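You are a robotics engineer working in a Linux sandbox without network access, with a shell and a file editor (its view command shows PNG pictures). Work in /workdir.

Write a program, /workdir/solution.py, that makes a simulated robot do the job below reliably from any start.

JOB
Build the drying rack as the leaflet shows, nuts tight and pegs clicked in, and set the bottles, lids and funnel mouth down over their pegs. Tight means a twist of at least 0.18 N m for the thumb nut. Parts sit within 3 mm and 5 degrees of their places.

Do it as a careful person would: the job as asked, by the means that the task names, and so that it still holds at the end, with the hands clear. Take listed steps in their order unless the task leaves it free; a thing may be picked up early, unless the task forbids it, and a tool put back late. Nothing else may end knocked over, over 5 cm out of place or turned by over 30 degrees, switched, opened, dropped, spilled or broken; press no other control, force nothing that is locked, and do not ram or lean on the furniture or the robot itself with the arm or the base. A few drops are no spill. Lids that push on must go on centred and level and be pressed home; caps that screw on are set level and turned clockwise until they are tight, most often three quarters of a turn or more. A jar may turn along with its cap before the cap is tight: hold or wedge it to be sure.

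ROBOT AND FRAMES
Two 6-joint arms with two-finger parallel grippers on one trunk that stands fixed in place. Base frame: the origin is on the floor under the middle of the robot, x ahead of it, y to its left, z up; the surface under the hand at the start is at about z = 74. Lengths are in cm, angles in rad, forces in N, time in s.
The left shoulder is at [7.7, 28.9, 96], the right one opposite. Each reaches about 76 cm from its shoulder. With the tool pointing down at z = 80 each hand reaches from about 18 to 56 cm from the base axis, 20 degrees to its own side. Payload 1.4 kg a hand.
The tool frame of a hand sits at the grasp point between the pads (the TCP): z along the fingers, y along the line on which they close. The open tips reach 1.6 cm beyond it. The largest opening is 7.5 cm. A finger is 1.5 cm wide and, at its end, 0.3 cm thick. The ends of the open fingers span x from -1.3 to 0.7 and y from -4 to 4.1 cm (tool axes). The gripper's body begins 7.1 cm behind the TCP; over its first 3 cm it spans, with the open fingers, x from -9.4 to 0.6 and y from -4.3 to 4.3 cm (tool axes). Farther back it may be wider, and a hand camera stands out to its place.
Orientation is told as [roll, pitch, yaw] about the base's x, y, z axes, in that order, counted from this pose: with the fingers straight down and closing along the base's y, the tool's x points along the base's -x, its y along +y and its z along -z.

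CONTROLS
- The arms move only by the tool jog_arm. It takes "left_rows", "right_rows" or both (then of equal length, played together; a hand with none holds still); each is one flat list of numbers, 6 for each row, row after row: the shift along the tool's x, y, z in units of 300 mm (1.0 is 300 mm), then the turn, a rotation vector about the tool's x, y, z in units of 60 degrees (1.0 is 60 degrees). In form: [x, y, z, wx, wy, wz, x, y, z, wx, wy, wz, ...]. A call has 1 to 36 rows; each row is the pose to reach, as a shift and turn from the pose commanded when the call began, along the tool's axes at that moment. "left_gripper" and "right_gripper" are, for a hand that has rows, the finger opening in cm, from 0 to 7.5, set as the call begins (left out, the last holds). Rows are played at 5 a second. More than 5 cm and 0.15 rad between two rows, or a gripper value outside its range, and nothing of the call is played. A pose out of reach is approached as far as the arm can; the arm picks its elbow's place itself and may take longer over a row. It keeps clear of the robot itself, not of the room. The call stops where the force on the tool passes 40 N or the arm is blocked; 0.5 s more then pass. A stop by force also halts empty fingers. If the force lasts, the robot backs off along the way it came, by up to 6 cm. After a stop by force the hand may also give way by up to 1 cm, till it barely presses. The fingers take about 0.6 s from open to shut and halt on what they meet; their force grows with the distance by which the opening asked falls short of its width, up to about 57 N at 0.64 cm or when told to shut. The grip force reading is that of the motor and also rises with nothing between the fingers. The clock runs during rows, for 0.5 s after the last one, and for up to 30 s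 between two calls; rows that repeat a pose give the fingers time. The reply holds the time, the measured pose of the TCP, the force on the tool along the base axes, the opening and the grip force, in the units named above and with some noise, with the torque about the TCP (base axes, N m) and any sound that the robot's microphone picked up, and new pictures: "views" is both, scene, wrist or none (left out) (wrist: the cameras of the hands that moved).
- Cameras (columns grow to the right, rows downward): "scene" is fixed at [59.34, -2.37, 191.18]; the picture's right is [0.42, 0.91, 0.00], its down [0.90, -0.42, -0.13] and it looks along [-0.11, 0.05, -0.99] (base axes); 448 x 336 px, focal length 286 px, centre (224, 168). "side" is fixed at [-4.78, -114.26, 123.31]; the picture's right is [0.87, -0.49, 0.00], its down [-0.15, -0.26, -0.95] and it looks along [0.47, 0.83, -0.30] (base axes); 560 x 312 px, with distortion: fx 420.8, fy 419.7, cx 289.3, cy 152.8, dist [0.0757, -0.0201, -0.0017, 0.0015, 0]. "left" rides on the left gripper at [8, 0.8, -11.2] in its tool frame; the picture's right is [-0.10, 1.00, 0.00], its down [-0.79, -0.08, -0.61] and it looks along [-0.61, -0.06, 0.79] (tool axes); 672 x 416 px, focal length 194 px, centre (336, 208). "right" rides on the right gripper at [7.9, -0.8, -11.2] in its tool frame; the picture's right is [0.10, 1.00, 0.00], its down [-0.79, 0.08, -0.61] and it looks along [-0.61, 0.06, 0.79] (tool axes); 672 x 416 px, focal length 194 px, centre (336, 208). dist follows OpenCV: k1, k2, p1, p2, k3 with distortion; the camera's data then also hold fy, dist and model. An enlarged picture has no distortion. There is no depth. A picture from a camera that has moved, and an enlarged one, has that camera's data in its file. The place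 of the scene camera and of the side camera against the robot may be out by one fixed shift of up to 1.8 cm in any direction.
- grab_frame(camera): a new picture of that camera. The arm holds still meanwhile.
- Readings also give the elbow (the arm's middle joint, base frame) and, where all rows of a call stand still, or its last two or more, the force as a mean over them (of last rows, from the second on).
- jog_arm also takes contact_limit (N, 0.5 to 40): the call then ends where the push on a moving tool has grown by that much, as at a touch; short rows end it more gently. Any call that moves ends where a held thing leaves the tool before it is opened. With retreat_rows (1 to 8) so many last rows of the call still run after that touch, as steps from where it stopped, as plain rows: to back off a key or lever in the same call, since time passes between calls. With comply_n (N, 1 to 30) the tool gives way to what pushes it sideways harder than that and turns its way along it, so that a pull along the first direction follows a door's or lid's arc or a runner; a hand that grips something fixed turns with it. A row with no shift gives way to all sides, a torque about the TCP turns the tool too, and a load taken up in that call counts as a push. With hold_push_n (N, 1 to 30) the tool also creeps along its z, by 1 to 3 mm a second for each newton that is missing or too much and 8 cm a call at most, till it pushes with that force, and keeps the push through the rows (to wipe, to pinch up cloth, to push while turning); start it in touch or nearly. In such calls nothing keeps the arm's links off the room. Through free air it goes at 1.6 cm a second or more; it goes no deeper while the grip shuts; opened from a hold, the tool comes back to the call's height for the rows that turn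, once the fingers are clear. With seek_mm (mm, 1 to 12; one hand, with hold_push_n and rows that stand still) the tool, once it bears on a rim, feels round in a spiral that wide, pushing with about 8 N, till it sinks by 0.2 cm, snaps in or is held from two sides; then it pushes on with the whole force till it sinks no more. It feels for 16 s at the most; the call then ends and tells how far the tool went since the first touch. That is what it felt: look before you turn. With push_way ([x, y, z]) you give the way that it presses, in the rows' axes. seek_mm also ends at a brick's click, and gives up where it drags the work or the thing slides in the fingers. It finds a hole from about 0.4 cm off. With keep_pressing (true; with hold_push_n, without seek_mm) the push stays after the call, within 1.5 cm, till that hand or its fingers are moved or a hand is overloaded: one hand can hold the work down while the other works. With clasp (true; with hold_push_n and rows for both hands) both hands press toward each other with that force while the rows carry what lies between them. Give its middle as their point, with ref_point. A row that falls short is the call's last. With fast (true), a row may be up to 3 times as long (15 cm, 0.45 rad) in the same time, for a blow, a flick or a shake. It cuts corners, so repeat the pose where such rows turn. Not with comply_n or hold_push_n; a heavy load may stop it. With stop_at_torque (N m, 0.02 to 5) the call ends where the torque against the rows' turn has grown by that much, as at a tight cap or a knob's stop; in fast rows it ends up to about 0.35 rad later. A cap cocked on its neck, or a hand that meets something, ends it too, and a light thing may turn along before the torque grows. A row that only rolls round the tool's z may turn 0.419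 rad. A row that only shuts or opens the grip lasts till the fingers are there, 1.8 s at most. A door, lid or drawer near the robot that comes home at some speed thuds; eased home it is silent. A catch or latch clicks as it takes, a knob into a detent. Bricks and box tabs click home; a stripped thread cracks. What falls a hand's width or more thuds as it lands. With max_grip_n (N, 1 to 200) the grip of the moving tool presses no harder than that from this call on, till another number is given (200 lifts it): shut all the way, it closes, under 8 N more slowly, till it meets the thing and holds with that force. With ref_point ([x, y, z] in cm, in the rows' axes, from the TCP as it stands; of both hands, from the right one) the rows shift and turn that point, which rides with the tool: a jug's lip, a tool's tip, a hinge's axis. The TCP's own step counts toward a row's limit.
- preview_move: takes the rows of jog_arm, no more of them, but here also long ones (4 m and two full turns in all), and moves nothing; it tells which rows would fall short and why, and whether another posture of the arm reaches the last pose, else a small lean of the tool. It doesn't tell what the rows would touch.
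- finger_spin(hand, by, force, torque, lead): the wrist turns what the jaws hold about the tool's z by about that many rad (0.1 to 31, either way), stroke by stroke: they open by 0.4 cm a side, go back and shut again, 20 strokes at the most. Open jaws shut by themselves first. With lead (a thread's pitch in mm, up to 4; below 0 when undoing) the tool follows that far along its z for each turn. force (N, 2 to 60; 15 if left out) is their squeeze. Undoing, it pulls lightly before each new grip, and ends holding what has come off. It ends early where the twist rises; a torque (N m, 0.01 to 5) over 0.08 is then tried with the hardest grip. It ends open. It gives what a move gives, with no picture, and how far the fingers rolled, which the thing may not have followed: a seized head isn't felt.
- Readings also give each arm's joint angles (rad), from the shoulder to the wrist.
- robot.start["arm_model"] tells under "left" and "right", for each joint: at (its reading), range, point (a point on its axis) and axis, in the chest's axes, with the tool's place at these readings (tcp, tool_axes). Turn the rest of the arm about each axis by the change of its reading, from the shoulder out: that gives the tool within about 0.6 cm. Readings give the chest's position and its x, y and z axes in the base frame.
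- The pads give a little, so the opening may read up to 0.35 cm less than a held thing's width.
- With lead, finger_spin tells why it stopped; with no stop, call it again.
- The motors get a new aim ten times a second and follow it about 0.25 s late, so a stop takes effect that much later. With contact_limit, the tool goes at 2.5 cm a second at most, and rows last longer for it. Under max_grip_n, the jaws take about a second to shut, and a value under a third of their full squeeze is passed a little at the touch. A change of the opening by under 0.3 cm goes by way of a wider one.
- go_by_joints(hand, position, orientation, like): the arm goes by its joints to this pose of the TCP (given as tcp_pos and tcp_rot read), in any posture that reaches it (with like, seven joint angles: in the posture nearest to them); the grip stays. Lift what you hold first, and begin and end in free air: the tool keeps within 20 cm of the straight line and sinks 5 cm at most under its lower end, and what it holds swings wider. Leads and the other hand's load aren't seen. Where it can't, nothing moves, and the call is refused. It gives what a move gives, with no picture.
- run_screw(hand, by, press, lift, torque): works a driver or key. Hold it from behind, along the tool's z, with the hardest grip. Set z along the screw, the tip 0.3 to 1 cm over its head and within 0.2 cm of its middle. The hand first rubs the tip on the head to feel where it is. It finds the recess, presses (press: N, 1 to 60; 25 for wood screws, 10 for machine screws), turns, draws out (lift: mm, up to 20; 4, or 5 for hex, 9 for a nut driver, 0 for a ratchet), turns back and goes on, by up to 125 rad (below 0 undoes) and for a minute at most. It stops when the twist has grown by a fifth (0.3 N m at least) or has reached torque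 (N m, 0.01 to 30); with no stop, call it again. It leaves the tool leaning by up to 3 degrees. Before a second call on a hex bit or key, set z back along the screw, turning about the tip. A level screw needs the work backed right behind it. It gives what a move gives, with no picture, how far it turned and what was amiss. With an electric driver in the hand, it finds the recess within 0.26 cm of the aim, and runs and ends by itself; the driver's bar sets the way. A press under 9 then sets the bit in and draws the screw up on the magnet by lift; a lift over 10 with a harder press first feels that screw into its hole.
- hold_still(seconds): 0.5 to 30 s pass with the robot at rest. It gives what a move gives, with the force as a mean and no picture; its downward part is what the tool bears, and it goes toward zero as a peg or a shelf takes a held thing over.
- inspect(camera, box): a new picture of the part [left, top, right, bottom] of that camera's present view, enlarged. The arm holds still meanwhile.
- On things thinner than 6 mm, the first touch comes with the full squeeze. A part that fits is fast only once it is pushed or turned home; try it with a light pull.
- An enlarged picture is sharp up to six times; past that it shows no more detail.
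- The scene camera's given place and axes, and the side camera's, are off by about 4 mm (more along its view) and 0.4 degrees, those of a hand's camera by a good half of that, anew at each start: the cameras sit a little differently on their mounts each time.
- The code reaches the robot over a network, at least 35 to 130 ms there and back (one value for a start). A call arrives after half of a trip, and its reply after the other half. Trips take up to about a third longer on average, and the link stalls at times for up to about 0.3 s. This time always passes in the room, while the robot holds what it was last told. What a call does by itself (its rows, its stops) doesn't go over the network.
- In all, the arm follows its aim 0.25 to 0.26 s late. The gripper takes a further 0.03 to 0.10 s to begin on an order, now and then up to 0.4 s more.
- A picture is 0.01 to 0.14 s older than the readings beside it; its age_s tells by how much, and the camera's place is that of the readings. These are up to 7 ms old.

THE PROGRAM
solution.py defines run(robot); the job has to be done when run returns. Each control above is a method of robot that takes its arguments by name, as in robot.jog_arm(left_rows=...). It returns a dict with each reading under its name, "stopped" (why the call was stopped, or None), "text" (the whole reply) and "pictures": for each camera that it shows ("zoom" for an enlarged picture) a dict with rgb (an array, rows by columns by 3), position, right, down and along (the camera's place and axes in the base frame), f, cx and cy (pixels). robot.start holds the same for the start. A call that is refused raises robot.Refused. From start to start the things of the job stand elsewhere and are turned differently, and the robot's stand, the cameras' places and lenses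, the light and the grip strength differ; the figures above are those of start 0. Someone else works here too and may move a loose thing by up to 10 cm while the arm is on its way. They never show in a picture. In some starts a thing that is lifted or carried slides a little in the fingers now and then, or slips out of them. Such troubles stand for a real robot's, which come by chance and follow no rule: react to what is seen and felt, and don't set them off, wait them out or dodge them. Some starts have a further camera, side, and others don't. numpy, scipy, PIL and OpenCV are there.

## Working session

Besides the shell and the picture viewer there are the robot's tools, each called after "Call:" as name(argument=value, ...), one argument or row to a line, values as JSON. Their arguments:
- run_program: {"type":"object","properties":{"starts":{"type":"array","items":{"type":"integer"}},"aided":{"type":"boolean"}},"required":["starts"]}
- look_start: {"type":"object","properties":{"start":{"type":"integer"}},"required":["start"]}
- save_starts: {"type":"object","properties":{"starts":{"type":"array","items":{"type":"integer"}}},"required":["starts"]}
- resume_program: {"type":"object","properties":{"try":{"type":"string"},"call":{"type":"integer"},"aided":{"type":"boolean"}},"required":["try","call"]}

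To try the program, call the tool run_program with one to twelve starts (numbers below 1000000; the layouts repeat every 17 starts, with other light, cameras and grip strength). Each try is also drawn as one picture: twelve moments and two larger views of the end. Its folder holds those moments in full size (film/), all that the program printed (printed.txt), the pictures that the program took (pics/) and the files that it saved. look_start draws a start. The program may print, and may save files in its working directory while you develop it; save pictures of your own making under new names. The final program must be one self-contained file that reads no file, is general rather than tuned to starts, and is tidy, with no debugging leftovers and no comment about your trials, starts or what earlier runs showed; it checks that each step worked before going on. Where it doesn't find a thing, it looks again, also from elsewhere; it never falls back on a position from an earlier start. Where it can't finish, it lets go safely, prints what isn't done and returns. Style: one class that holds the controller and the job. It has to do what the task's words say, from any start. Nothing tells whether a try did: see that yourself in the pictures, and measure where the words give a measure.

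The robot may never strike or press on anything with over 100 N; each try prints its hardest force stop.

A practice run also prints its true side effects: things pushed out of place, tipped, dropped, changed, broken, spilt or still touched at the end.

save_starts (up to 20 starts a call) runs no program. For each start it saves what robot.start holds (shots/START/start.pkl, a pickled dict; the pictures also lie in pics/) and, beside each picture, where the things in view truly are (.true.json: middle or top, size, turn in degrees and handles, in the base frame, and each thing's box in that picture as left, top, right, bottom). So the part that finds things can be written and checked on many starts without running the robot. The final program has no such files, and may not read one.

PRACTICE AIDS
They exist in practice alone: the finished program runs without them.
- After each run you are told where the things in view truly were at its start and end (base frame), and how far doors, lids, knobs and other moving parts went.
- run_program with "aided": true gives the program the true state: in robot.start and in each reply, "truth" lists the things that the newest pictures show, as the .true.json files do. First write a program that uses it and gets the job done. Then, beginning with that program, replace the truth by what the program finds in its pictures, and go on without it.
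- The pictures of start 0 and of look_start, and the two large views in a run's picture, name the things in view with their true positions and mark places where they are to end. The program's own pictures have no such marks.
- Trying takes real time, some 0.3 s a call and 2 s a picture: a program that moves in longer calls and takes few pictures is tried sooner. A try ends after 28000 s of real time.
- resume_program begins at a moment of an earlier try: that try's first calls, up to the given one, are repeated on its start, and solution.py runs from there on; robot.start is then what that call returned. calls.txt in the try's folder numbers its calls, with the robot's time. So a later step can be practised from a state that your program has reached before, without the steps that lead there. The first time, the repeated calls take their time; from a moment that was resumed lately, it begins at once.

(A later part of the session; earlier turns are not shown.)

```bash
cd /workdir; ls; wc -l src/*; cat dev/build.sh
```

```text
dev
pics
runs
shots
solution.py
src
start0
    46 src/10_head.py
    79 src/15_helpers.py
   145 src/17_shapes.py
    30 src/20_init.py
   211 src/30_arm.py
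   216 src/40_vision.py
    89 src/45_calib.py
   140 src/50_find.py
   160 src/55_survey.py
   189 src/60_plan.py
   305 src/70_hand.py
   272 src/80_job.py
     3 src/99_run.py
  1885 total
#!/bin/bash
# usage: build.sh [tail.py]  -> /workdir/solution.py ; always writes dev/sol.py (no tail)
cd /workdir; cat src/[0-9]*.py > dev/sol.py
if [ -n "$1" ]; then if [ "$1" = final ]; then cp dev/sol.py solution.py; else cat dev/sol.py "$@" > solution.py; fi; fi
python3 -m py_compile dev/sol.py
```

```bash
cd /workdir; cat src/70_hand*
```

```text
    # ------------------------------------------------------------------ measuring from close by

    def close_up(self, arm, thing, margin, more=()):
        """An enlarged picture of a thing, with a margin round it and more points in it."""
        points = np.vstack([carry(thing.pose, SHAPES[thing.kind].corners[::5])] + list(more))
        return self.look(arm, (points[:, None] + margin * np.vstack([np.eye(3), -np.eye(3)])).reshape(-1, 3))

    def fit_closely(self, thing, guess, doubt, view):
        """Fits a part to a close-up, the more loosely the larger it is."""
        return self.locate(thing, guess, doubt, [view], 5, np.clip(0.016 * SHAPES[thing.kind].radius, 0.015, 0.035), 0.6)

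    @staticmethod
    def refit(thing, pose):
        """Gives a thing a new pose, which for a round part leaves its spin about its axis as it was."""
        between = pose[:3, :3].T @ thing.pose[:3, :3]
        spin = np.arctan2(between[1, 0] - between[0, 1], between[0, 0] + between[1, 1])
        thing.pose = pose if thing.kind == "deck" else pose @ level(0, 0, 0, spin)

    def floor_under(self, thing, point):
        return point[2] - self.headroom(frame(point), np.zeros((1, 3)), self.relief(thing, thing.pose), (0,))[0]

    def examine(self, arm, thing, shift):
        """Measures a resting part from close by. Tells whether it is about where it was thought to be."""
        view = self.close_up(arm, thing, 1.0 + 2 * shift)
        if thing.kind == "deck":
            fit = self.locate(thing, thing.pose, spread(shift, 0.01, 0.15, 0.02), [view], 5)
        else:
            fit = self.fit_closely(thing, thing.pose, spread(shift, 0.07, 0.2), view)
            if thing.kind == "short peg" and abs(fit.pose[:3, 2] @ unit((fit.pose - view.eye)[:3, 3])) < 0.65 > fit.pose[2, 2]:
                fit, other = (self.fit_closely(thing, pose, spread(0.2, 0.07), view) for pose in (fit.pose, self.flipped(thing.kind, fit.pose)))
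                self.log("flip", self.merit(fit), self.merit(other))
                fit = other if self.merit(other) > self.merit(fit) + 0.04 else fit
            elif fit.pose[2, 2] > np.cos(7 * DEG):
                middle = carry(fit.pose, BULGES[thing.kind] * UP)
                floor = self.floor_under(thing, middle)
                guess = level(middle[0], middle[1], floor if abs(floor - fit.pose[2, 3]) < 0.45 else fit.pose[2, 3])
                upright = self.fit_closely(thing, guess, spread(0.2, 0.004, 0.1), view)
                fit = upright if upright.score > fit.score - 0.05 else fit
        self.show(view, thing, fit, "examine")
        if self.merit(fit) < CLOSE[thing.kind]:
            return False
        self.refit(thing, fit.pose)
        return True

    def grips(self, arm):
        """Whether the fingers still have the part between them."""
        return arm.gap > arm.held.width - 0.55

    def fit_held(self, thing, tool, view):
        """Fits a held part to a close-up: near its last place in the fingers, unless it fits clearly better slid or pivoted."""
        axes, pinch, fits = np.kron(np.eye(2), tool[:3, :3]), tool @ frame(0.8 * UP), []
        for slip, pivot in ((1, 0), (4, 0), (2, 0.2), (2, -0.2), (2, 0.4), (2, -0.4)):
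            guess = pinch @ frame(rotation=turn([0, pivot, 0])) @ invert(pinch) @ thing.pose
            doubt = np.diag(np.square([0.12 * slip, 0.08, 0.12 * slip, 0.02, 0.035 * slip, 0.02]))
            fits.append(self.fit_closely(thing, guess, swung(axes @ doubt @ axes.T, pinch, guess), view))
        self.log("held", np.array([self.merit(fit) for fit in fits]))
        best = max(fits, key=self.merit)
        return best if self.merit(best) > 1.2 * self.merit(fits[0]) else fits[0]

    def gauge(self, arm, view=None):
        """Measures how the held part sits in the fingers."""
        thing, tool = arm.held, self.tool(arm)
        if not self.grips(arm):
            raise Mishap(f"the {thing.kind} slipped out")
        thing.pose = tool @ thing.grip
        view = view or self.close_up(arm, thing, 1.4)
        fit = self.fit_held(thing, tool, view)
        self.show(view, thing, fit, "gauge")
        if self.merit(fit) > CLOSE[thing.kind]:
            self.refit(thing, fit.pose)
            thing.grip = invert(tool) @ thing.pose

    def sight_rack(self, views):
        """Moves the rack and all that is on it to where a hand's camera sees it from its present posture."""
        deck = self.deck
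        guess = level(*deck.pose[:2, 3], TABLE + DECK_HEIGHT, yaw_of(deck.pose))
        for shift, yaw in ((0.3, 0.01), (0.7, 0.02), (1.5, 0.08)):
            doubt = swung(spread(0.2, 0.01), views[0].eye, guess) + spread(shift, 0, 0, yaw)
            fit = self.locate(deck, guess, doubt, views, 5, riders=self.riders(deck))
            self.show(views[-1], deck, fit, "rack")
            if self.merit(fit) > 0.3:
                self.move_rack(fit.pose @ invert(deck.pose))
                return
        raise Mishap("the rack is not where it was")

    def survey_part(self, arm, thing, place):
        """Measures a part on the rack, and gives how far it is from a place: aside, above and leaning."""
        views = [self.look(arm), self.close_up(arm, thing, 1.8)]
        self.sight_rack(views)
        fit = max((self.fit_closely(thing, raised(thing.pose, rise), spread(0.15, 0.03, 0.2), views[1])
                   for rise in ((0,) if thing.kind in COVERS else (0, 0.5))), key=self.merit)
        self.show(views[1], thing, fit, "check")
        if self.merit(fit) < 0.8 * CLOSE[thing.kind]:
            raise Mishap(f"the {thing.kind} is not where it was put")
        self.refit(thing, fit.pose)
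        miss = invert(self.deck.pose @ place) @ thing.pose
        self.log("sits", thing.kind, miss[:3, 3], np.degrees(miss[:2, 2]))
        middle = carry(miss, SHAPES[thing.kind].middle)
        self.log("middle", middle, (self.deck.pose @ place)[:2, :2] @ middle[:2])
        return np.linalg.norm(middle[:2]), miss[2, 3], np.arctan2(np.linalg.norm(miss[:2, 2]), miss[2, 2])

    # ------------------------------------------------------------------ taking and putting

    def carried_points(self, arm):
        """Points on a hand and on what it holds, in the tool's frame."""
        points = [BODY_POINTS, self.both_fingers(np.vstack([TIP_POINTS[::3], ROOT_POINTS]), max(arm.gap, 4))]
        if arm.held is not None:
            points += [carry(arm.held.grip, skin(piece, 2.0)) for piece in SHAPES[arm.held.kind].pieces]
        return np.vstack(points)

    def travel(self, arm, goal, grip=None):
        """Goes up, across over everything and down to a pose of the tool."""
        relief, points = {2.0: np.maximum(self.relief(arm.held)[2.0], TABLE + 6.5)}, self.carried_points(arm)
        ends, columns, ways = (self.tool(arm), goal), [], []
        for pose in ends:
            joints, room = self.joints_for(arm, frame(np.arange(0, 25, 1.5)[:, None] * UP) @ pose)
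            columns.append(joints[:max(1, np.argmin(np.r_[room, -1] > 0.01))])
        for lift, fold in itertools.product((-99, 0, 3, 6, 9, 12, 16, 21), (0.0, 0.5, 1.0)):
            top = min(pose[2, 3] for pose in ends) + lift
            up, down = (joints[:1 + max(0, int((top - pose[2, 3]) / 1.5))] for joints, pose in zip(columns, ends))
            shares = np.linspace(0, 1, 25)[1:-1, None]
            across = up[-1] + shares * (down[-1] - up[-1])
            across[:, 1:4] += fold * np.sin(np.pi * shares) * (PARKED - across)[:, 1:4]
            spare = self.headroom(self.tool(arm, across), points, relief, (2.0,))[0].min()
            ways.append((min(spare, 2.0), -len(ways), np.vstack([up[1:], across, down[::-1]])))
            if spare >= 2.0:
                break
        spare, _, path = max(ways, key=lambda way: way[:2])
        self.log("travel", arm.name, len(ways), round(spare, 1), np.degrees(path[-1]).round())
        self.follow(arm, path, grip=grip, rest=4)

    def park(self, arm):
        joints = PARKED * [SIDE[arm.name], 1, 1, 1, 1, 1]
        if np.abs(arm.joints - joints).max() > 0.1:
            self.travel(arm, self.tool(arm, joints))

    def reach_in(self, arm, goal, grip=None):
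        """Travels to a pose once the other arm is out of the way."""
        self.park(next(other for other in self.arms.values() if other is not arm))
        self.travel(arm, goal, grip)

    def rise(self, arm, height):
        """Goes straight up into free air."""
        self.slide(arm, raised(self.tool(arm), height), 6.0, rest=2)
        if arm.adrift:
            self.anchor(arm)

    @staticmethod
    def height_over(thing, tool):
        """How far the hand must rise from this pose for its fingertips to be above a thing."""
        top = carry(thing.pose, SHAPES[thing.kind].corners)[:, 2].max()
        return max(3.0, top + 1.5 - carry(tool, TIP_POINTS)[:, 2].min())

    @staticmethod
    def holding(arm, pose):
        """The tool's pose that puts the held part at pose."""
        return pose @ invert(arm.held.grip)

    def surround(self, arm, thing, grasp):
        """Lowers the open fingers round a part, and does so once more if they come to rest too high or too low."""
        lift = 0.0
        for _ in range(3):
            self.slide(arm, raised(thing.pose @ grasp, lift + 0.6), 6.0, rest=2)
            self.examine(arm, thing, 0.1)
            self.settle(arm, raised(thing.pose @ grasp, lift))
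            miss = (thing.pose @ grasp - self.tool(arm))[:3, 3]
            self.log("at grasp", miss)
            if np.abs(miss).max() < 0.18:
                return
            lift += 0.6 * np.clip(miss[2], -0.3, 0.5)
            self.slide(arm, raised(thing.pose @ grasp, 1.8))
        raise Mishap(f"the hand is kept off the {thing.kind}")

    def pick(self, move):
        """Grips a part, unless it lies so far off that the move must be planned anew."""
        thing, arm = move.thing, move.arm
        thing.pose = move.start
        over = self.height_over(thing, thing.pose @ move.grasp)
        self.reach_in(arm, raised(thing.pose @ move.grasp, over), move.width + move.play)
        if not self.examine(arm, thing, 0.35):
            self.empty_places.append((thing.kind, thing.pose[:3, 3]))
            raise Mishap(f"the {thing.kind} is not where it was")
        relief = self.relief(thing, thing.pose)
        planned, found = self.strain(arm, np.array([move.start, thing.pose]) @ move.grasp, np.full(2, move.width), relief, move.play, 3.5)
        if found > planned + 0.7 or np.linalg.norm((thing.pose - move.start)[:3, 3]) > 1.2:
            return
        self.slide(arm, raised(thing.pose @ move.grasp, over - 0.7))
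        self.surround(arm, thing, move.grasp)
        thing.grip, thing.width = invert(self.tool(arm)) @ thing.pose, move.width
        thing.home, thing.returns = thing.pose, 0
        for squeeze in (8, 200):
            self.fingers(arm, 0.0, squeeze)
            self.log("shut", arm.gap, move.width)
            if abs(arm.gap - move.width + 0.05) > 0.5:
                self.fingers(arm, move.width + move.play)
                raise Mishap(f"the fingers missed the {thing.kind}")
        arm.held = thing

    def relax(self, arm):
        """Takes the push off the hand where it is."""
        arm.lean = np.zeros(6)
        self.follow(arm, [arm.joints])

    def release(self, arm):
        """Opens the fingers and goes straight up till they are clear of the part."""
        thing = arm.held
        self.relax(arm)
        thing.pose, arm.held = self.tool(arm) @ thing.grip, None
        for gap in (arm.gap + 0.08, thing.width + NARROW):
            self.fingers(arm, gap)
        self.rise(arm, self.height_over(thing, self.tool(arm)))

    def put_down(self, arm, pose):
        """Puts the held part on the table."""
        thing = arm.held
        self.travel(arm, self.holding(arm, raised(pose, 3.0)))
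        self.gauge(arm)
        self.slide(arm, self.holding(arm, raised(pose, 0.45)), 6.0, rest=1)
        self.slide(arm, self.holding(arm, raised(pose, -0.1)), 2.0, push=(thing.grip[:3, 3], 0, 1.2), rest=1)
        self.log("set down", difference(self.tool(arm) @ thing.grip, pose) * [1, 1, 1, 57, 57, 57])
        self.release(arm)
        thing.pose = pose

    def fetch(self, kind, goal):
        """Takes up a part so that it can go to a goal, gripping it anew on the way if need be.

        Gives the arm that holds it, and the goal with the spin that suits this arm.
        """
        for _ in range(14):
            holder = next((arm for arm in self.arms.values() if arm.held), None)
            loose = [thing for thing in self.things if thing.kind == kind and thing.state == "loose"]
            loose = [thing for thing in loose if np.linalg.norm(thing.pose[:3, 3] - goal[:3, 3]) < 3] or loose
            if not loose:
                raise Mishap(f"no {kind} was found")
            move = self.choose([holder.held] if holder else loose, goal, holder)
            if move.cost > STRAINED and holder is None:
                move = self.make_room(loose, goal, move.cost) or move
            if move.cost == np.inf:
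                raise Mishap(f"no {kind} is within reach")
            self.log("move", move.thing.kind, move.arm.name, round(move.cost, 1), "final" if move.final else move.end[:3, 2:].T,
                     move.thing.pose[:3, 3], move.grasp[:3, 2:].T)
            if holder is None:
                self.tried.append(move)
                self.pick(move)
                if move.arm.held:
                    self.rise(move.arm, 3.5)
                    self.gauge(move.arm)
                    if move.thing.kind != kind:
                        self.put_down(move.arm, move.end)
            elif move.final:
                return holder, move.end
            else:
                self.put_down(holder, move.end)
        raise Mishap(f"the {kind} could not be gripped well")

    def line_up(self, arm, place, heights):
        """Lowers the held part over a place in the deck's frame, measuring both at each height. Gives the goal."""
        thing = arm.held
        for height in heights:
            self.slide(arm, self.holding(arm, raised(self.deck.pose @ place, height)), 6.0, rest=3)
            thing.pose = self.tool(arm) @ thing.grip
            views = [self.look(arm), self.close_up(arm, thing, 1.5, [(self.deck.pose @ place)[:3, 3]])]
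            self.gauge(arm, views[1])
            self.sight_rack(views)
            self.log("miss", height, difference(raised(self.deck.pose @ place, height), thing.pose) * [1, 1, 1, 57, 57, 57])
        return self.deck.pose @ place

    def taps(self, arm, goal, entry, force):
        """Taps the held part down in widening circles on the rim of its place. After each it gives how high the part stands."""
        thing, aim = arm.held, raised(goal, entry)
        for count, radius in enumerate((0.08, 0.18, 0.28, 0.2, 0.38, 0.48)):
            offsets = np.vstack([np.zeros((0 if count else 4, 3)), circle(12 if radius < 0.2 else 18) * radius, np.zeros((4, 3))])
            pushes = np.r_[np.resize([force, -2.0], len(offsets) - 2), force, force]
            commands = self.joints_for(arm, self.holding(arm, frame(offsets) @ aim))[0]
            lead = self.bands(arm, commands[0]) * [1, 0, 0, 0, 1, 1] + np.eye(6)[0] * YAW_PLAY  # the taps shake the others loose
            commands += lead * np.sign(np.diff(commands, axis=0, prepend=[arm.joints + np.eye(6)[0] * arm.play]))
            self.play(arm, commands + pushes[:, None] * self.torques(arm, commands[0], thing.grip[:3, 3]) / STIFFNESS)
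            arm.lean = np.zeros(6)
            miss = (self.tool(arm) @ thing.grip - goal)[:3, 3]
            self.log("tapped", radius, difference(self.tool(arm) @ thing.grip, goal) * [1, 1, 1, 57, 57, 57])
            aim = frame(np.clip(miss, -0.3, 0.3) * [-0.5, -0.5, 0]) @ aim
            yield miss[2]

    def bear_down(self, arm, goal):
        """Presses the held peg down ever harder till it snaps, and tells whether it is in its hole.

        The hand is kept over the hole. Left alone, it would swerve as the arm bends and sinks, and cock the peg.
        """
        peg, trim = arm.held, np.zeros(3)
        torques = self.torques(arm, arm.joints, peg.grip[:3, 3])
        bend, lag = 0.4 * FLEX * torques, self.jacobian(arm.name, arm.joints, 0 * UP)[:3] @ (torques / STIFFNESS)
        push = (torques / STIFFNESS + bend) * min(1.0, LAG / (CLICK * np.linalg.norm(lag)))
        for force, sway in PRESSES:
            miss = (self.tool(arm, arm.joints - arm.force[2] * bend) @ peg.grip - goal)[:3, 3] - sway * goal[:3, 0]
            clicked = "snap" in self.heard
            if force > CLICK and miss[2] > 0.68 and not clicked:
                return False
            trim = np.clip(trim - 0.5 * miss, -0.6, 0.6) * [1, 1, 0]
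            aim = frame(trim + sway * goal[:3, 0] + (miss[2] - 0.15) * UP) @ goal
            with suppress(Mishap):
                self.play(arm, [self.joints_for(arm, self.holding(arm, aim))[0] + force * push] * 3)
            self.log("pressed", force, sway, difference(self.tool(arm, arm.joints - arm.force[2] * bend) @ peg.grip, goal) * [1, 1, 1, 57, 57, 57], trim, arm.force, self.heard)
            if clicked:
                break
        return True
```

```bash
cd /workdir; cat src/80_job* src/99*; cat src/10_head.py src/20_init.py
```

```text
    # ------------------------------------------------------------------ the steps of the job

    def bring(self, kind, place, height):
        """Brings a part to a height over a place in the deck's frame. Gives its arm, and the place as it is spun."""
        arm, goal = self.fetch(kind, self.deck.pose @ place)
        self.travel(arm, self.holding(arm, raised(goal, height)))
        return arm, invert(self.deck.pose) @ goal

    def seat(self):
        """The deck's pose on the pan's studs, its row of four holes away from the robot."""
        return raised(self.pan.pose, DECK_HEIGHT) @ level(0, 0, 0, np.pi * (self.pan.pose[0, 1] < 0))

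    def sight_pan(self, view, shift):
        """Where a picture shows the pan, which is in doubt by a shift. None if it shows too little of it."""
        doubt = swung(spread(shift, 0.02 * shift), view.eye, self.pan.pose)
        fit = self.locate(self.pan, self.pan.pose, doubt, [view], 5)
        self.show(view, self.pan, fit, "pan")
        if fit.points > 30 and (fit.score < 0.25 or np.linalg.norm((fit.pose - self.pan.pose)[:2, 3]) > 0.9):
            raise Mishap("the pan is not where it was")
        return level(*fit.pose[:2, 3], TABLE, yaw_of(fit.pose)) if fit.points > 30 else None

    def mount_deck(self):
        """Lays the deck on the pan's studs. It hides them on the way, so the empty hand looks at the pan first."""
        deck, pan, move = self.deck, self.pan, self.choose([self.deck], self.seat())
        if move.cost < np.inf:
            over = raised(self.seat(), 8.0) @ move.grasp
            tools = frame(np.outer([7, 5, 3, 0], unit(over[:3, 0] * [1, 1, 0]))) @ over
            self.reach_in(move.arm, tools[np.argmax(np.minimum(self.joints_for(move.arm, tools)[1], 0.05))], move.width + NARROW)
            seen = self.sight_pan(self.look(move.arm), 0.3)
            self.move_rack(np.eye(4) if seen is None else seen @ invert(pan.pose))
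        arm, _ = self.fetch("deck", self.seat())
        self.sight_pan(self.look(None, carry(pan.pose, SHAPES["pan"].corners * 1.2)), 0.3)
        self.travel(arm, self.holding(arm, raised(self.seat(), 5.0)))
        for yaw in np.array([0, 0.6, -0.6, 1.2, -1.2]) * DEG:
            goal = self.seat() @ level(0, 0, 0, yaw)
            self.gauge(arm)
            self.settle(arm, self.holding(arm, raised(goal, 3.0)))
            self.gauge(arm)
            if any(height < 1.95 for height in self.taps(arm, goal, 2.4, 9)):
                self.gauge(arm)
                self.log("found at", deck.pose[:2, 3], np.degrees(yaw_of(deck.pose)), pan.pose[:2, 3], np.degrees(yaw_of(pan.pose)))
                self.log("ends", carry(invert(goal) @ deck.pose, STUD_HOLES)[:, 2])
                if carry(invert(goal) @ deck.pose, STUD_HOLES)[:, 2].max() < 2.15:
                    break
        else:
            raise Mishap("the deck did not find its studs")
        deck.home = goal = level(*deck.pose[:2, 3], goal[2, 3], yaw_of(deck.pose))
        for height in (1.2, 0.0):
            self.slide(arm, self.holding(arm, raised(goal, height)), 3.0, push=(deck.grip[:3, 3], 3, 3))
        self.log("down", difference(self.tool(arm) @ deck.grip, self.seat()) * [1, 1, 1, 57, 57, 57])
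        self.release(arm)
        deck.pose, view = self.seat(), self.look(arm)
        fits = [self.locate(thing, thing.pose, swung(spread(0.25, 0.006), view.eye, pan.pose), [view], 5) for thing in (deck, pan)]
        self.log("seated", [(round(fit.score, 2), fit.points) for fit in fits], difference(fits[0].pose, fits[1].pose))
        if min(fit.score for fit in fits) < 0.3 or np.linalg.norm((fits[0].pose - fits[1].pose)[:2, 3]) > 0.7:
            raise Mishap("the deck is not seated")
        return deck

    def start_nut(self, place):
        """Sets a thumb nut on a stud."""
        arm, place = self.bring("nut", place, 4.5)
        nut = arm.held
        if not any(height < 0.77 for stops in ((3.0, 1.7), (1.9,)) for height in self.taps(arm, self.line_up(arm, place, stops), 1.2, 8)):
            raise Mishap("the nut did not find its stud")
        nut.home = self.deck.pose @ place
        self.release(arm)
        if self.survey_part(arm, nut, place)[0] > 0.4:
            raise Mishap("the nut does not sit on its stud")
        nut.state, nut.turned = "started", 0.0
        return nut

    def widest_stroke(self, nut, goal):
        """The arm and the grasp that can turn a nut farthest, with the nut's first and last spin."""
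        relief, strokes = self.relief(nut), []
        grasps, widths, tilts, drawbacks = self.grasps("nut")
        for arm in self.arms.values():
            costs, poses = self.stances(arm, "nut", goal, grasps, widths, relief, NARROW, 48)
            for grasp, drawback, row in zip(grasps, drawbacks, np.roll(costs, 24, 1)):
                edges = np.flatnonzero(np.diff(np.r_[0, row < 2.2, 0])).reshape(-1, 2)
                strokes += [Record(arm=arm, grasp=grasp, first=yaw_of(poses[end - 25]), span=(end - 1 - begin) * 7.5 * DEG,
                                   drawback=drawback + row[begin:end].mean()) for begin, end in edges]
        if not strokes:
            raise Mishap("the nut is out of reach")
        return max(strokes, key=lambda stroke: stroke.span - stroke.drawback)

    def tighten(self, nut, place):
        """Screws a nut down stroke by stroke, at last in small steps, till it resists with well over the twist asked for."""
        stroke = self.widest_stroke(nut, self.deck.pose @ place)
        arm, middle, unseen, twist = stroke.arm, stroke.span / 2, np.inf, 0.0
        self.log("stroke", arm.name, np.degrees(stroke.span), stroke.grasp[:3, 2:].T)

        def tools(angles, lift=0.0):
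            centre = (self.deck.pose @ place)[:3, 3] + (max(NUT_REST - PITCH * nut.turned / (2 * np.pi), 0) + lift) * UP
            return frame(centre, turn(np.multiply.outer(stroke.first - angles, UP))) @ stroke.grasp

        def swing(start, end, **options):
            angles = np.linspace(start, end, 2 + int(abs(end - start) / 0.15))[1:]
            return self.follow(arm, self.joints_for(arm, tools(angles))[0], **options)

        while twist < TIGHT:
            if nut.turned > 2.5 * FREE_RUN:
                raise Failed("a nut does not get tight")
            if unseen > 9:
                self.reach_in(arm, tools(middle, 3.0), nut.width + 1.6)
                self.sight_rack([self.look(arm), self.close_up(arm, nut, 4.0)])
                self.slide(arm, tools(middle), 6.0)
                swing(middle, 0.0, rest=1)
                unseen = 0.0
            self.settle(arm, tools(0.0))
            self.fingers(arm, 0.0)
            if abs(arm.gap - nut.width) > 0.5:
                nut.state = "loose"
                raise Mishap("the nut is not on its stud")
            angle, twist = np.clip(FREE_RUN - nut.turned, 0.1, stroke.span), 0.0
            if not swing(0.0, angle, push=([0, 0, 1], 2, 2), stop_at_torque=0.4):
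                angle, unseen = (0.3 - difference(self.tool(arm), tools(0.0))[5]) % (2 * np.pi) - 0.3, np.inf
            while angle < stroke.span - 0.1 and twist < TIGHT and arm.gap > nut.width - 0.5:
                step = 0.2 if arm.moment[2] < 0.2 else 0.08
                push = 4 + 14 * np.clip(arm.moment[2], 0, TIGHT)  # it keeps the pan from turning along
                swing(angle, angle + step, push=([0, 0, 1], push, push), rest=1)
                angle, twist = angle + step, arm.moment[2]
                self.log("twist", np.degrees(nut.turned + angle), arm.moment, arm.gap)
            nut.turned, unseen = nut.turned + max(angle, 0.5), unseen + angle
            self.log("stroked", arm.gap, np.degrees(nut.turned), arm.moment, arm.force)
            self.relax(arm)
            self.fingers(arm, nut.width + 1.6)
            if unseen > 9 or twist >= TIGHT:
                swing(angle, middle)
                self.rise(arm, 3.0)
            else:
                swing(angle, 0.0, rest=1)
        return arm

    def fit_nut(self, place):
        nut = next((thing for thing in self.things if thing.state == "started"), None) or self.start_nut(place)
        arm = self.tighten(nut, place)
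        nut.pose = self.deck.pose @ place
        if self.survey_part(arm, nut, place)[1] > 0.45:
            raise Mishap("the nut is not down")
        return nut

    def insert_peg(self, kind, place):
        """Sets a peg in a hole and presses it. Gives the arm that holds it."""
        arm, place = self.bring(kind, place, 4.5)
        for heights in ((3.0, 1.5), (1.7,)):
            seat = self.line_up(arm, place, heights)
            if any(self.bear_down(arm, seat) for _ in self.taps(arm, seat, 1.0, 6)):
                return arm
        raise Mishap("the peg did not find its hole")

    def press_peg(self, peg, seat):
        """Grips a peg that stands in its hole and presses it. Gives the arm that holds it."""
        for _ in range(3):
            move = self.plan(peg, seat, 0)
            if move.cost < np.inf:
                self.tried.append(move)
                self.pick(move)
                if move.arm.held:
                    self.bear_down(move.arm, move.end)
                    return move.arm
        raise Mishap("the peg could not be gripped in its hole")

    def fit_peg(self, kind, place):
        """Clicks a peg into a hole. One that sticks halfway is never pulled, lest the rack come along, but pressed anew."""
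        for _ in range(3):
            seat = self.deck.pose @ place
            stuck = [thing for thing in self.things if thing.kind == kind and np.linalg.norm((thing.pose - seat)[:3, 3]) < 0.85]
            arm = self.press_peg(stuck[0], seat) if stuck else self.insert_peg(kind, place)
            peg = arm.held
            peg.home = self.tool(arm) @ peg.grip
            self.release(arm)
            peg.pose = self.deck.pose @ place
            if "snap" in self.heard:
                return peg
            _, above, lean = self.survey_part(arm, peg, place)
        if above < 0.12 and lean < 2.5 * DEG:
            return peg
        peg.pose = self.flipped(kind, peg.pose) if kind == "short peg" else peg.pose  # its ends are easily mixed up
        raise Mishap("the peg did not click")

    def fit_cover(self, kind, place):
        """Sets a bottle, a lid or the funnel mouth down over a peg."""
        for astray in ASTRAY:
            arm, spun = self.bring(kind, place, COVERS[kind] + 2.5)
            cover, goal = arm.held, self.line_up(arm, spun, (COVERS[kind] + 1.2, 1.2))
            self.settle(arm, self.holding(arm, raised(goal, 0.08)), 0.06)
            self.log("set down", difference(self.tool(arm) @ cover.grip, goal) * [1, 1, 1, 57, 57, 57])
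            self.release(arm)
            aside, above, lean = self.survey_part(arm, cover, spun)
            if aside < astray and above < 0.6 and lean < 4 * DEG:
                return cover
        raise Mishap(f"the {kind} does not sit right")

    @staticmethod
    def place(step):
        """Where a step's part belongs, in the deck's frame."""
        kind, hole = STEPS[step]
        return frame(np.array(hole) - ("peg" in kind) * UP)

    def install(self, step):
        """Does one step of the leaflet."""
        kind, place, self.heard = STEPS[step][0], self.place(step), ""
        if kind == "deck":
            thing = self.mount_deck()
        elif kind == "nut":
            thing = self.fit_nut(place)
        elif kind in COVERS:
            thing = self.fit_cover(kind, place)
        else:
            thing = self.fit_peg(kind, place)
        thing.state, self.done[step], self.shunned = "placed", thing, []

    def open_steps(self):
        return [step for step in range(len(STEPS)) if step not in self.done or self.done[step].state != "placed"]

    def clear_hands(self):
        """Puts back what a hand still holds, and takes both hands away from the table."""
        for arm in self.arms.values():
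            if arm.held is not None and not self.grips(arm):
                arm.held = None
            thing = arm.held
            if thing is not None:
                thing.returns += 1
                if thing.returns > 2 or np.linalg.norm((self.tool(arm) @ thing.grip - thing.home)[:3, 3]) < 1.2:
                    self.release(arm)
                else:
                    self.rise(arm, 3.0)
                    self.put_down(arm, thing.home)
            elif self.tool(arm)[2, 3] < TABLE + 14:
                self.fingers(arm, arm.gap + NARROW)
                self.rise(arm, 4.0)
        for arm in self.arms.values():
            self.park(arm)

    def work(self):
        """Does the job. After a mishap it clears its hands, looks everything over and goes on from there."""
        mishaps, unsure, inspected = Counter(), False, False
        try:
            while True:
                step = min(self.open_steps(), default=None)
                try:
                    if unsure:
                        self.clear_hands()
                        if self.deck is not None:
                            self.take_stock(step)
                        unsure = False
                    elif self.deck is None:
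                        self.survey()
                    elif step is not None:
                        self.log("STEP", step, STEPS[step][0])
                        self.install(step)
                        self.save(str(step))
                        inspected = False
                    elif not inspected:
                        unsure = inspected = True
                    else:
                        break
                except Mishap as mishap:
                    self.log("MISHAP", mishap)
                    mishaps[step], unsure = mishaps[step] + 1, True
                    self.shunned += self.tried[-1:]
                    if step == 0 and mishaps[step] % 3 == 0:  # the first survey itself may have been wrong
                        self.deck = None
                    if mishaps[step] > 7:
                        raise Failed(mishap) from mishap
        except (Failed, self.robot.Refused) as error:
            print(f"Stopped: {error}. Not done:", ", ".join(STEPS[step][0] for step in self.open_steps()))
        for _ in range(4):
            with suppress(Mishap, self.robot.Refused):
                self.clear_hands()
                break


def run(robot):
    DryingRack(robot).work()
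"""Builds the drying rack with two soft arms and puts the bottles, funnel and lids on it.

Lengths are in cm and angles in rad. Poses are 4 x 4 matrices in the base frame. A round part's
frame has its origin in the end that is to point down, and its z along the part.
"""
import itertools
from collections import Counter
from contextlib import suppress
from types import SimpleNamespace as Record

import cv2
import numpy as np
from numpy.linalg import inv as invert
from scipy.optimize import least_squares
from scipy.spatial import ConvexHull
from scipy.spatial.transform import Rotation

DEG = np.pi / 180
UP = np.array([0.0, 0.0, 1.0])
TABLE = 74.0
CELL = 0.25
DICE = np.random.default_rng(0).standard_normal((600, 6)) * np.linspace(0, 1.4, 600)[:, None]
GRID = np.stack(np.meshgrid(np.arange(12, 88, CELL), np.arange(-78, 78, CELL), indexing="ij"), -1)

# The arms. Joints are counted alike on both: yaw, shoulder, elbow, wrist pitch, wrist yaw, roll.
SIDE = {"left": 1.0, "right": -1.0}
LINKS = np.array([[0, 0, 0], [2, 0, 0], [0, 0, 26.4], [24.5, 0, 6], [7.4, 0, 0], [0, 0, 0]], float)
JOINT_AXES = (2, 1, 1, 1, 2, 0)
JOINT_LOW = np.array([-1.9, -1.53, -1.06, -1.535, -1.535, -2.055])
JOINT_HIGH = np.array([1.9, 2.05, 1.48, 1.535, 1.535, 2.055])
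FLANGE = np.array([[0, 0, 1, 16.63], [0, 1, 0, 0], [-1, 0, 0, -4.4], [0, 0, 0, 1]], float)
FINGERS_DOWN = np.diag([-1.0, 1.0, -1.0])
LINK_MASSES = (0.0, 1.24, 0.85, 0.46, 0.35, 0.65)  # kg
STIFFNESS = np.array([80.0, 80.0, 80.0, 20.0, 20.0, 9.0])  # N m / rad
DEAD_BAND = np.array([0.23, 0.22, 0.24, 0.38, 0.34, 0.32]) * DEG  # of an unloaded joint, from its friction
LOAD_BAND = 0.06 * DEG  # added to that per N m
FLEX = np.array([0.0, 0.05, 0.1, 0.6, 0.6, 0.0]) * DEG  # unread bending per N m
YAW_PLAY = 0.16 * DEG  # unread backlash of the first joint, to either side
BASE_TILT = np.array([0, 0, 0, 0, -0.8 * DEG, 0])
PARKED = np.array([1.15, -0.25, 0.35, 1.25, 0.0, 0.0])
# From where a hand looks the table over: ahead of and beside the pan, height, yaw outward and tilt.
STATIONS = ((-19, 44, 95, 10, 0), (-5, 38, 94, 45, 25), (1, 34, 94, 0, 25), (-6, 28, 95, -65, 15), (-5, 18, 94, -20, 25),
            (-12, 14, 94, 45, 20), (-20, 16, 96, -15, 0))
CAMERAS = {"left": [7.96, 0.78, -11.21, -0.496, -0.548, 1.602], "right": [7.94, -0.79, -11.16, -0.533, -0.484, 1.415]}


class Failed(Exception):
    """A step of the job could not be done."""


class Mishap(Exception):
    """Something went otherwise than planned, and is worth another try."""


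class DryingRack:
    """The controller and the job."""

    def __init__(self, robot):
        self.robot = robot
        self.arms = {name: Record(name=name, joints=np.zeros(6), offsets=np.zeros(6), base=np.zeros(6), mount=np.zeros(6), play=0.0,
                                  camera=nudged(np.eye(4), CAMERAS[name]), drag=np.zeros(6), lean=np.zeros(6), held=None, adrift=False) for name in SIDE}
        self.heard = ""
        self.scene_error = np.zeros(6)
        self.things = [Record(kind="stand", pose=np.eye(4), state="fixed")]
        self.pan = self.deck = None
        self.done, self.rounds = {}, 0
        self.empty_places, self.tried, self.shunned = [], [], []
        self.grasp_sets = {}
        self.lenses = {}
        self.read(robot.start)
        for name, arm in self.arms.items():
            arm.command, arm.play = arm.joints.copy(), 0.0
            self.lenses[name] = self.keep(robot.start["pictures"][name], arm)
            arm.lens_place = carry(invert(self.forward(name, arm.joints)), self.lenses[name].told[:3, 3])
        self.lenses["scene"] = self.keep(robot.start["pictures"]["scene"])
```

```bash
cd /workdir; cat src/17_shapes.py | sed -n 60,145p; cat dev/dbg.py; cat dev/brief.sh
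```

```text
TRAYS = {"deck": (0, 4.8, 0), "block": (-2.7, 0, 0)}  # the middle of the tray that each lies on, in its frame
COUNTS = {"funnel": 1, "lid": 3, "bottle": 3, "nut": 2, "short peg": 3, "long peg": 4}
BULGES = {"deck": 1.0, "funnel": 1.0, "lid": 1.3, "bottle": 4.8, "nut": 1.0, "short peg": 1.5, "long peg": 1.5}  # along a part
SURE = {"funnel": 0.33, "lid": 0.35, "bottle": 0.35, "nut": 0.35, "short peg": 0.4, "long peg": 0.3}
STEPS = ([("deck", (0, 0, 0))] + [("nut", hole) for hole in STUD_HOLES] + [("long peg", hole) for hole in LONG_HOLES]
         + [("short peg", hole) for hole in SHORT_HOLES] + [("funnel", LONG_HOLES[3])]
         + [("bottle", hole) for hole in LONG_HOLES[:3]] + [("lid", hole) for hole in SHORT_HOLES])
PLAIN = 0.56  # the merit of a fit that leaves no doubt about the pan, the deck or the block
DECK_HEIGHT = 2.8  # of the seated deck's top over the table
CLOSE = {"deck": 0.4, "funnel": 0.3, "lid": 0.3, "bottle": 0.25, "nut": 0.3, "short peg": 0.3, "long peg": 0.2}
STEM = lathe((0, 0.37), (0.11, 0.465), (1.05, 0.465))
COLLAR = lathe((1.0, 0.95), (1.9, 0.95), (2.2, 0.45))
TRAY = ([box((-17.3, 17.3), (-12.3, 12.3), (0, 0.6))]
        + [box((-17.3, 17.3), (12.3 * side, 11.9 * side), (0, 0.9)) for side in (1, -1)]
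        + [box((17.3 * side, 16.9 * side), (-12.3, 12.3), (0, 0.9)) for side in (1, -1)])
CHOCKS = [box((-13.2, -8.4), (y - 0.2, y + 0.2), (0.5, 0.85)) for y in (-9.25, -5.95, -1.65, 1.65, 5.95, 9.25)]  # for the bottles
SHAPES = {
    "pan": shape([-0.8, -0.8, -0.8], basin(34, 15.6, 2.5, 2.0, 0.3), crisp_above=1.8),
    "stud": shape([0, 0, 0], lathe((2.0, 0.4), (4.0, 0.4), sides=8)),
    "deck": shape([-1.2, 2.4, -1.2], box((-15.8, 15.8), (-6.38, 6.38), (-1.2, 0)), box((-2.1, 2.1), (-1, 0), (0, 2)),
                  holes=[hole + (0.46,) for hole in STUD_HOLES] + [hole + (0.485,) for hole in LONG_HOLES + SHORT_HOLES]),
    "block": shape([1.5, 0, -1.5], box((-4.19, 4.19), (-9.81, 9.81), (-1.33, 0)), holes=[hole + (0.52,) for hole in BLOCK_HOLES]),
    "deck tray": shape([0, 0, 0], *TRAY),
    "block tray": shape([0, 0, 0], *TRAY, *CHOCKS),
    "leaflet": shape([0, 0, 0], solid([(x, y, z) for x, z in ((0, 0), (14.7, 26.6), (16, 0)) for y in (-21.2, 21.2)])),
    "plan": shape([-0.8, -0.8, -0.8], solid([(0.485 * slope + thick, y, 0.875 * slope) for slope in (1.4, 8.3)
                                             for y in (-18, -2.5) for thick in (0, 0.05)])),  # printed on the leaflet
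    "stand": shape([0, 0, 0], box((-16, 16.3), (-43, 43), (70, 86.1)),
                   *[lathe((85, 6.9), (96, 7.1), (105, 5.3), sides=12, at=(6, y, 0)) for y in (-30, 30)]),
    "nut": shape([-0.7, -0.7, -0.7], lathe((0, 0.8), (0.55, 0.8)), lathe((0.5, 1.385), (1.6, 1.385)),
                 holes=[(0, 0, 1.6, 0.42)]),
    "long peg": shape([0, 0, 0], STEM, COLLAR, lathe((2.1, 0.445), (6.51, 0.4), (6.75, 0.28)), holes=[(0, 0, 1.9, -0.95)]),
    "short peg": shape([0.8, 0.4, -1.2], STEM, COLLAR, lathe((2.1, 0.46), (3.0, 0.385), (3.28, 0.27)), holes=[(0, 0, 1.9, -0.95)]),
    "bottle": shape([-2.5, 0.5, 2.0], lathe((0, 1.48), (1.14, 1.48)), lathe((1.04, 1.48), (2.04, 2.12), (8.58, 2.115), (8.8, 1.8))),
    "funnel": shape([1.6, -1.0, -0.6], lathe((0, 2.8), (0.58, 2.71), (3.6, 0.845)), lathe((3.5, 0.845), (6.6, 0.742))),
    "lid": shape([-1.0, -0.6, 1.6], lathe((0, 1.77), (2.52, 1.77), (2.68, 1.64))),
    "fingertips": shape([-0.8, -0.8, -0.8], *[solid([(x, side * (3.786 + y), z) for z, thick, back in ((1.6, 0.256, -0.62), (-0.6, 0.655, -2.47))
                                                     for x in (0.52, back) for y in (0, thick)]) for side in (1, -1)], crisp_above=-0.3),
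}

# The hand in the tool frame. The profile of a finger is its thickness and its back edge along z.
PROFILE = ((1.6, 0.26, -0.62), (0.9, 0.39, -1.2), (0.0, 0.55, -1.97), (-1.0, 0.8, -2.85), (-2.2, 1.2, -4.2),
           (-3.5, 1.7, -6.2), (-4.6, 2.2, -8.6), (-5.4, 2.4, -9.6), (-7.0, 2.4, -9.6))
FINGER = [solid([(x, y, z) for z, thick, back in part for x in (0.52, back) for y in (0, thick)])
          for part in (PROFILE[:5], PROFILE[4:])]
PALM = box((-9.6, 0.6), (-4.3, 4.3), (-8.3, -7.0))
WRIST = lathe((-19, 3.2), (-8.3, 2.9), sides=12, at=(-4.4, 0, 0))
TIP_POINTS, ROOT_POINTS = (np.array([(x, y, z) for z, thick, back in part for y in (0, thick)
                                     for x in np.linspace(0.52, back, 2 + int(-back * density))])
                           for part, density in ((PROFILE[:4], 1.3), (PROFILE[4:], 0.5)))
CAMERA_POINTS = np.array([(x, y, z) for y in (-1.9, 0, 1.9) for x, z in
                          ((9.8, -12.1), (8.8, -10.9), (8.6, -13.2), (7.4, -11.7), (5, -11.6), (2.5, -11.6), (0, -11.6))])
BODY_POINTS = np.vstack([skin(PALM, 2.2), skin(WRIST, 2.6), CAMERA_POINTS])
SIGHT_LINE = np.linspace([8, 0, -11.2], [0, 0, 2.5], 14)[2:-4]  # from the camera toward the fingertips
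OUTPOSTS = np.vstack([PALM.corners, WRIST.corners[::2], CAMERA_POINTS[[0, 2, 7, 14, 16]]]
                     + [[(x, side * (3.75 + thick), z) for z, thick, back in PROFILE[::2] for x in (0.52, back)] for side in (1, -1)])

# Where a part may be pinched: from and to which height, and its radius there.
BANDS = {"deck": [(0.1, 2.0, 0.5)], "nut": [(0.5, 1.6, 1.37)], "long peg": [(2.3, 6.4, 0.43), (1.0, 1.9, 0.95)],
         "short peg": [(2.2, 3.05, 0.42), (1.0, 1.9, 0.95)], "bottle": [(2.2, 8.6, 2.12)], "funnel": [(3.8, 6.5, 0.79)],
         "lid": [(0.0, 2.5, 1.77)]}
PAD_SPOTS = ((-0.25, 0, 0.2), (-0.1, 0, 0.7), (-0.05, 0, 1.1), (0.2, 0, 1.3), (-0.3, 0, 1.3))  # where a pinch is centred
TILTS = np.r_[np.arange(-180, -60, 15), np.arange(-60, 46, 7.5), 49, 52, 55, np.arange(60, 180, 15)] * DEG  # against a part
LEANS = {"funnel": 18 * DEG, "long peg": 6.5 * DEG}  # of a lying part's axis
WIDE, NARROW = 2.2, 1.0  # how far the fingers open beyond a part's width
STRAINED = 9.0  # the cost of a move from which another way is looked for
REGRIP = 1.5  # the drawback of putting a part down on its way
PITCH = 0.125  # of the studs' thread
NUT_REST = 0.7  # how far above the deck a nut rests before it is turned
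FREE_RUN = 32.0  # how far a nut turns at least before it meets the deck
TIGHT = 0.42  # the twist in N m that a nut must resist; up to 0.15 of it is the arm's own friction
CLICK = 13  # the push that clicks in a peg as a rule
PRESSES = ((7, 0), (10, 0), (CLICK, 0), (15, 0), (15, -0.4), (15, 0.4), (19, 0), (24, 0))  # on a peg: force, and sway of its top
LAG = 9.2  # how far a command may lie beyond the tool before the robot takes the arm for blocked
COVERS = {"bottle": 5.75, "funnel": 5.75, "lid": 2.3}  # the height of the peg that a part goes over
ASTRAY = (0.16, 0.18, 0.2, 0.22, 0.25)  # seen farther from its place than this, try by try, a cover is set anew


def lying_poses(kind, place, floor, count):
    """A part lying on a floor with its middle over a place, pointing this many ways, toward the robot first."""
    form, lean, poses = SHAPES[kind], LEANS.get(kind, 0.0), []
    for yaw in np.pi + np.arange(count) * 2 * np.pi / count:
        pose = along([0, 0, 0], turn(yaw * UP) @ [np.cos(lean), 0, -np.sin(lean)])
        pose[:3, 3] = np.r_[place - pose[:2, 2] * form.length / 2, floor - carry(pose, form.corners)[:, 2].min()]
        poses.append(pose)
    return poses


import sys,pickle,time,traceback,os
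np.set_printoptions(precision=2,suppress=True,linewidth=200)
class Counting:
    def __init__(s,r): s.r=r;s.n=0;s.cap=2700;s.start=r.start;s.Refused=r.Refused
    def __getattr__(s,k):
        f=getattr(s.r,k)
        def g(**a):
            s.n+=1;r=f(**a)
            if r.get('time_s',0)>s.cap: raise SystemError('dev time cap')
            return r
        return g
class Dev(DryingRack):
    shown=0
    def log(s,*w):
        print(f"[{s.reply.get('time_s',0):.0f}s #{s.robot.n}]",*[round(float(x),3) if isinstance(x,(float,np.floating)) else ' '.join(str(x).split()) for x in w],file=s.out,flush=True)
    def show(s,view,thing,fit,tag):
        s.shown+=1;old=thing.pose
        s.log(f'  ({s.shown})',tag,thing.kind,'score',round(fit.score,2),fit.points,'moved',difference(fit.pose,old)*[1,1,1,57,57,57] if old is not None else '')
        im=view.rgb.copy();P=s.outline(SHAPES[thing.kind],fit.pose,view)[0];P=P[~s.covered(view,P,thing)]
        for u in s.project(view,P)[0]: cv2.circle(im,tuple(np.rint((u-.5)*16).astype(int)),14,(255,0,255),-1,cv2.LINE_AA,4)
        cv2.putText(im,f'{s.shown} {tag} {fit.score:.2f}',(4,18),0,.6,(255,255,0),2)
        os.makedirs('dbg',exist_ok=True);cv2.imwrite(f'dbg/{s.shown:03d}.jpg',im[...,::-1])
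        d=lambda x:{k:v for k,v in vars(x).items() if k not in('arm','rgb','hands')}
        pickle.dump(dict(view=d(view),rgb=cv2.imencode('.png',view.rgb)[1],hands=[p for _,p in view.hands],arm=view.arm and view.arm.name,kind=thing.kind,tag=tag,guess=old,pose=fit.pose,score=fit.score,things=[(t.kind,t.pose) for t in s.things if t is not thing]),open(f'dbg/{s.shown:03d}.pkl','wb'))
    def save(s,name):
        views=s.__dict__.pop('views',None)
        if views:
            for v in views: v.rgb=cv2.imencode('.png',v.rgb)[1]
            pickle.dump((s.arms,s.scene_error,s.things,views),open(name+'.pkl','wb'))
        pickle.dump({k:v for k,v in vars(s).items() if k not in('robot','out','reply','grasp_sets')},open(f'state_{name}.pkl','wb'));s.log('SAVED',name,'call',s.robot.n)
def start(robot,state=None):
    robot=Counting(robot)
    if state:
        s=Dev.__new__(Dev);s.__dict__.update(pickle.load(open(state,'rb')));s.robot=robot;s.grasp_sets={};s.reply=robot.start;s.heard='';[s.__dict__.setdefault(k,v) for k,v in dict(empty_places=[],tried=[],shunned=[],done={},rounds=1).items()];[a.__dict__.setdefault('drag',np.zeros(6)) for a in s.arms.values()];s.deck=next(t for t in s.things if t.kind=='deck')
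    else: s=Dev(robot)
    s.out=open('out.txt','w');return s
def steps(s): s.work()
def run(robot):
    s=None
    try: s=begin(robot);steps(s)
    except Exception: traceback.print_exc(file=s.out if s else sys.stdout)
    if s: s.log('END');s.out.close()
def begin(robot): return start(robot)
def resume(robot,*paths):
    # picks the saved state whose joints match the robot's
    def miss(p):
        A=pickle.load(open('/workdir/runs/'+p+'.pkl','rb'))['arms']
        return sum(np.linalg.norm(DryingRack.joint_frames(n,a.joints)[-1][:3,3]-robot.start.get(n+'_tcp_pos',0)) for n,a in A.items())
    return start(robot,'/workdir/runs/'+min(paths,key=miss)+'.pkl')
#!/bin/bash
# brief.sh run  -> one line per step with mishaps/stops
cd /workdir/runs; for d in $1*; do echo "== $d $(tail -1 $d/out.txt | cut -c1-60) steps: $(grep -c 'SAVED [0-9]' $d/out.txt)"; awk '/\] STEP/{st=$4" "$5" "$6} /MISHAP|Error|Traceback/{print "   "st": "$0} /STOP/&&!/torque grew/{print "   "st": "$0}' $d/out.txt | cut -c1-${2:-190} | head -${3:-14}; cat $d/printed.txt | head -3; done
```

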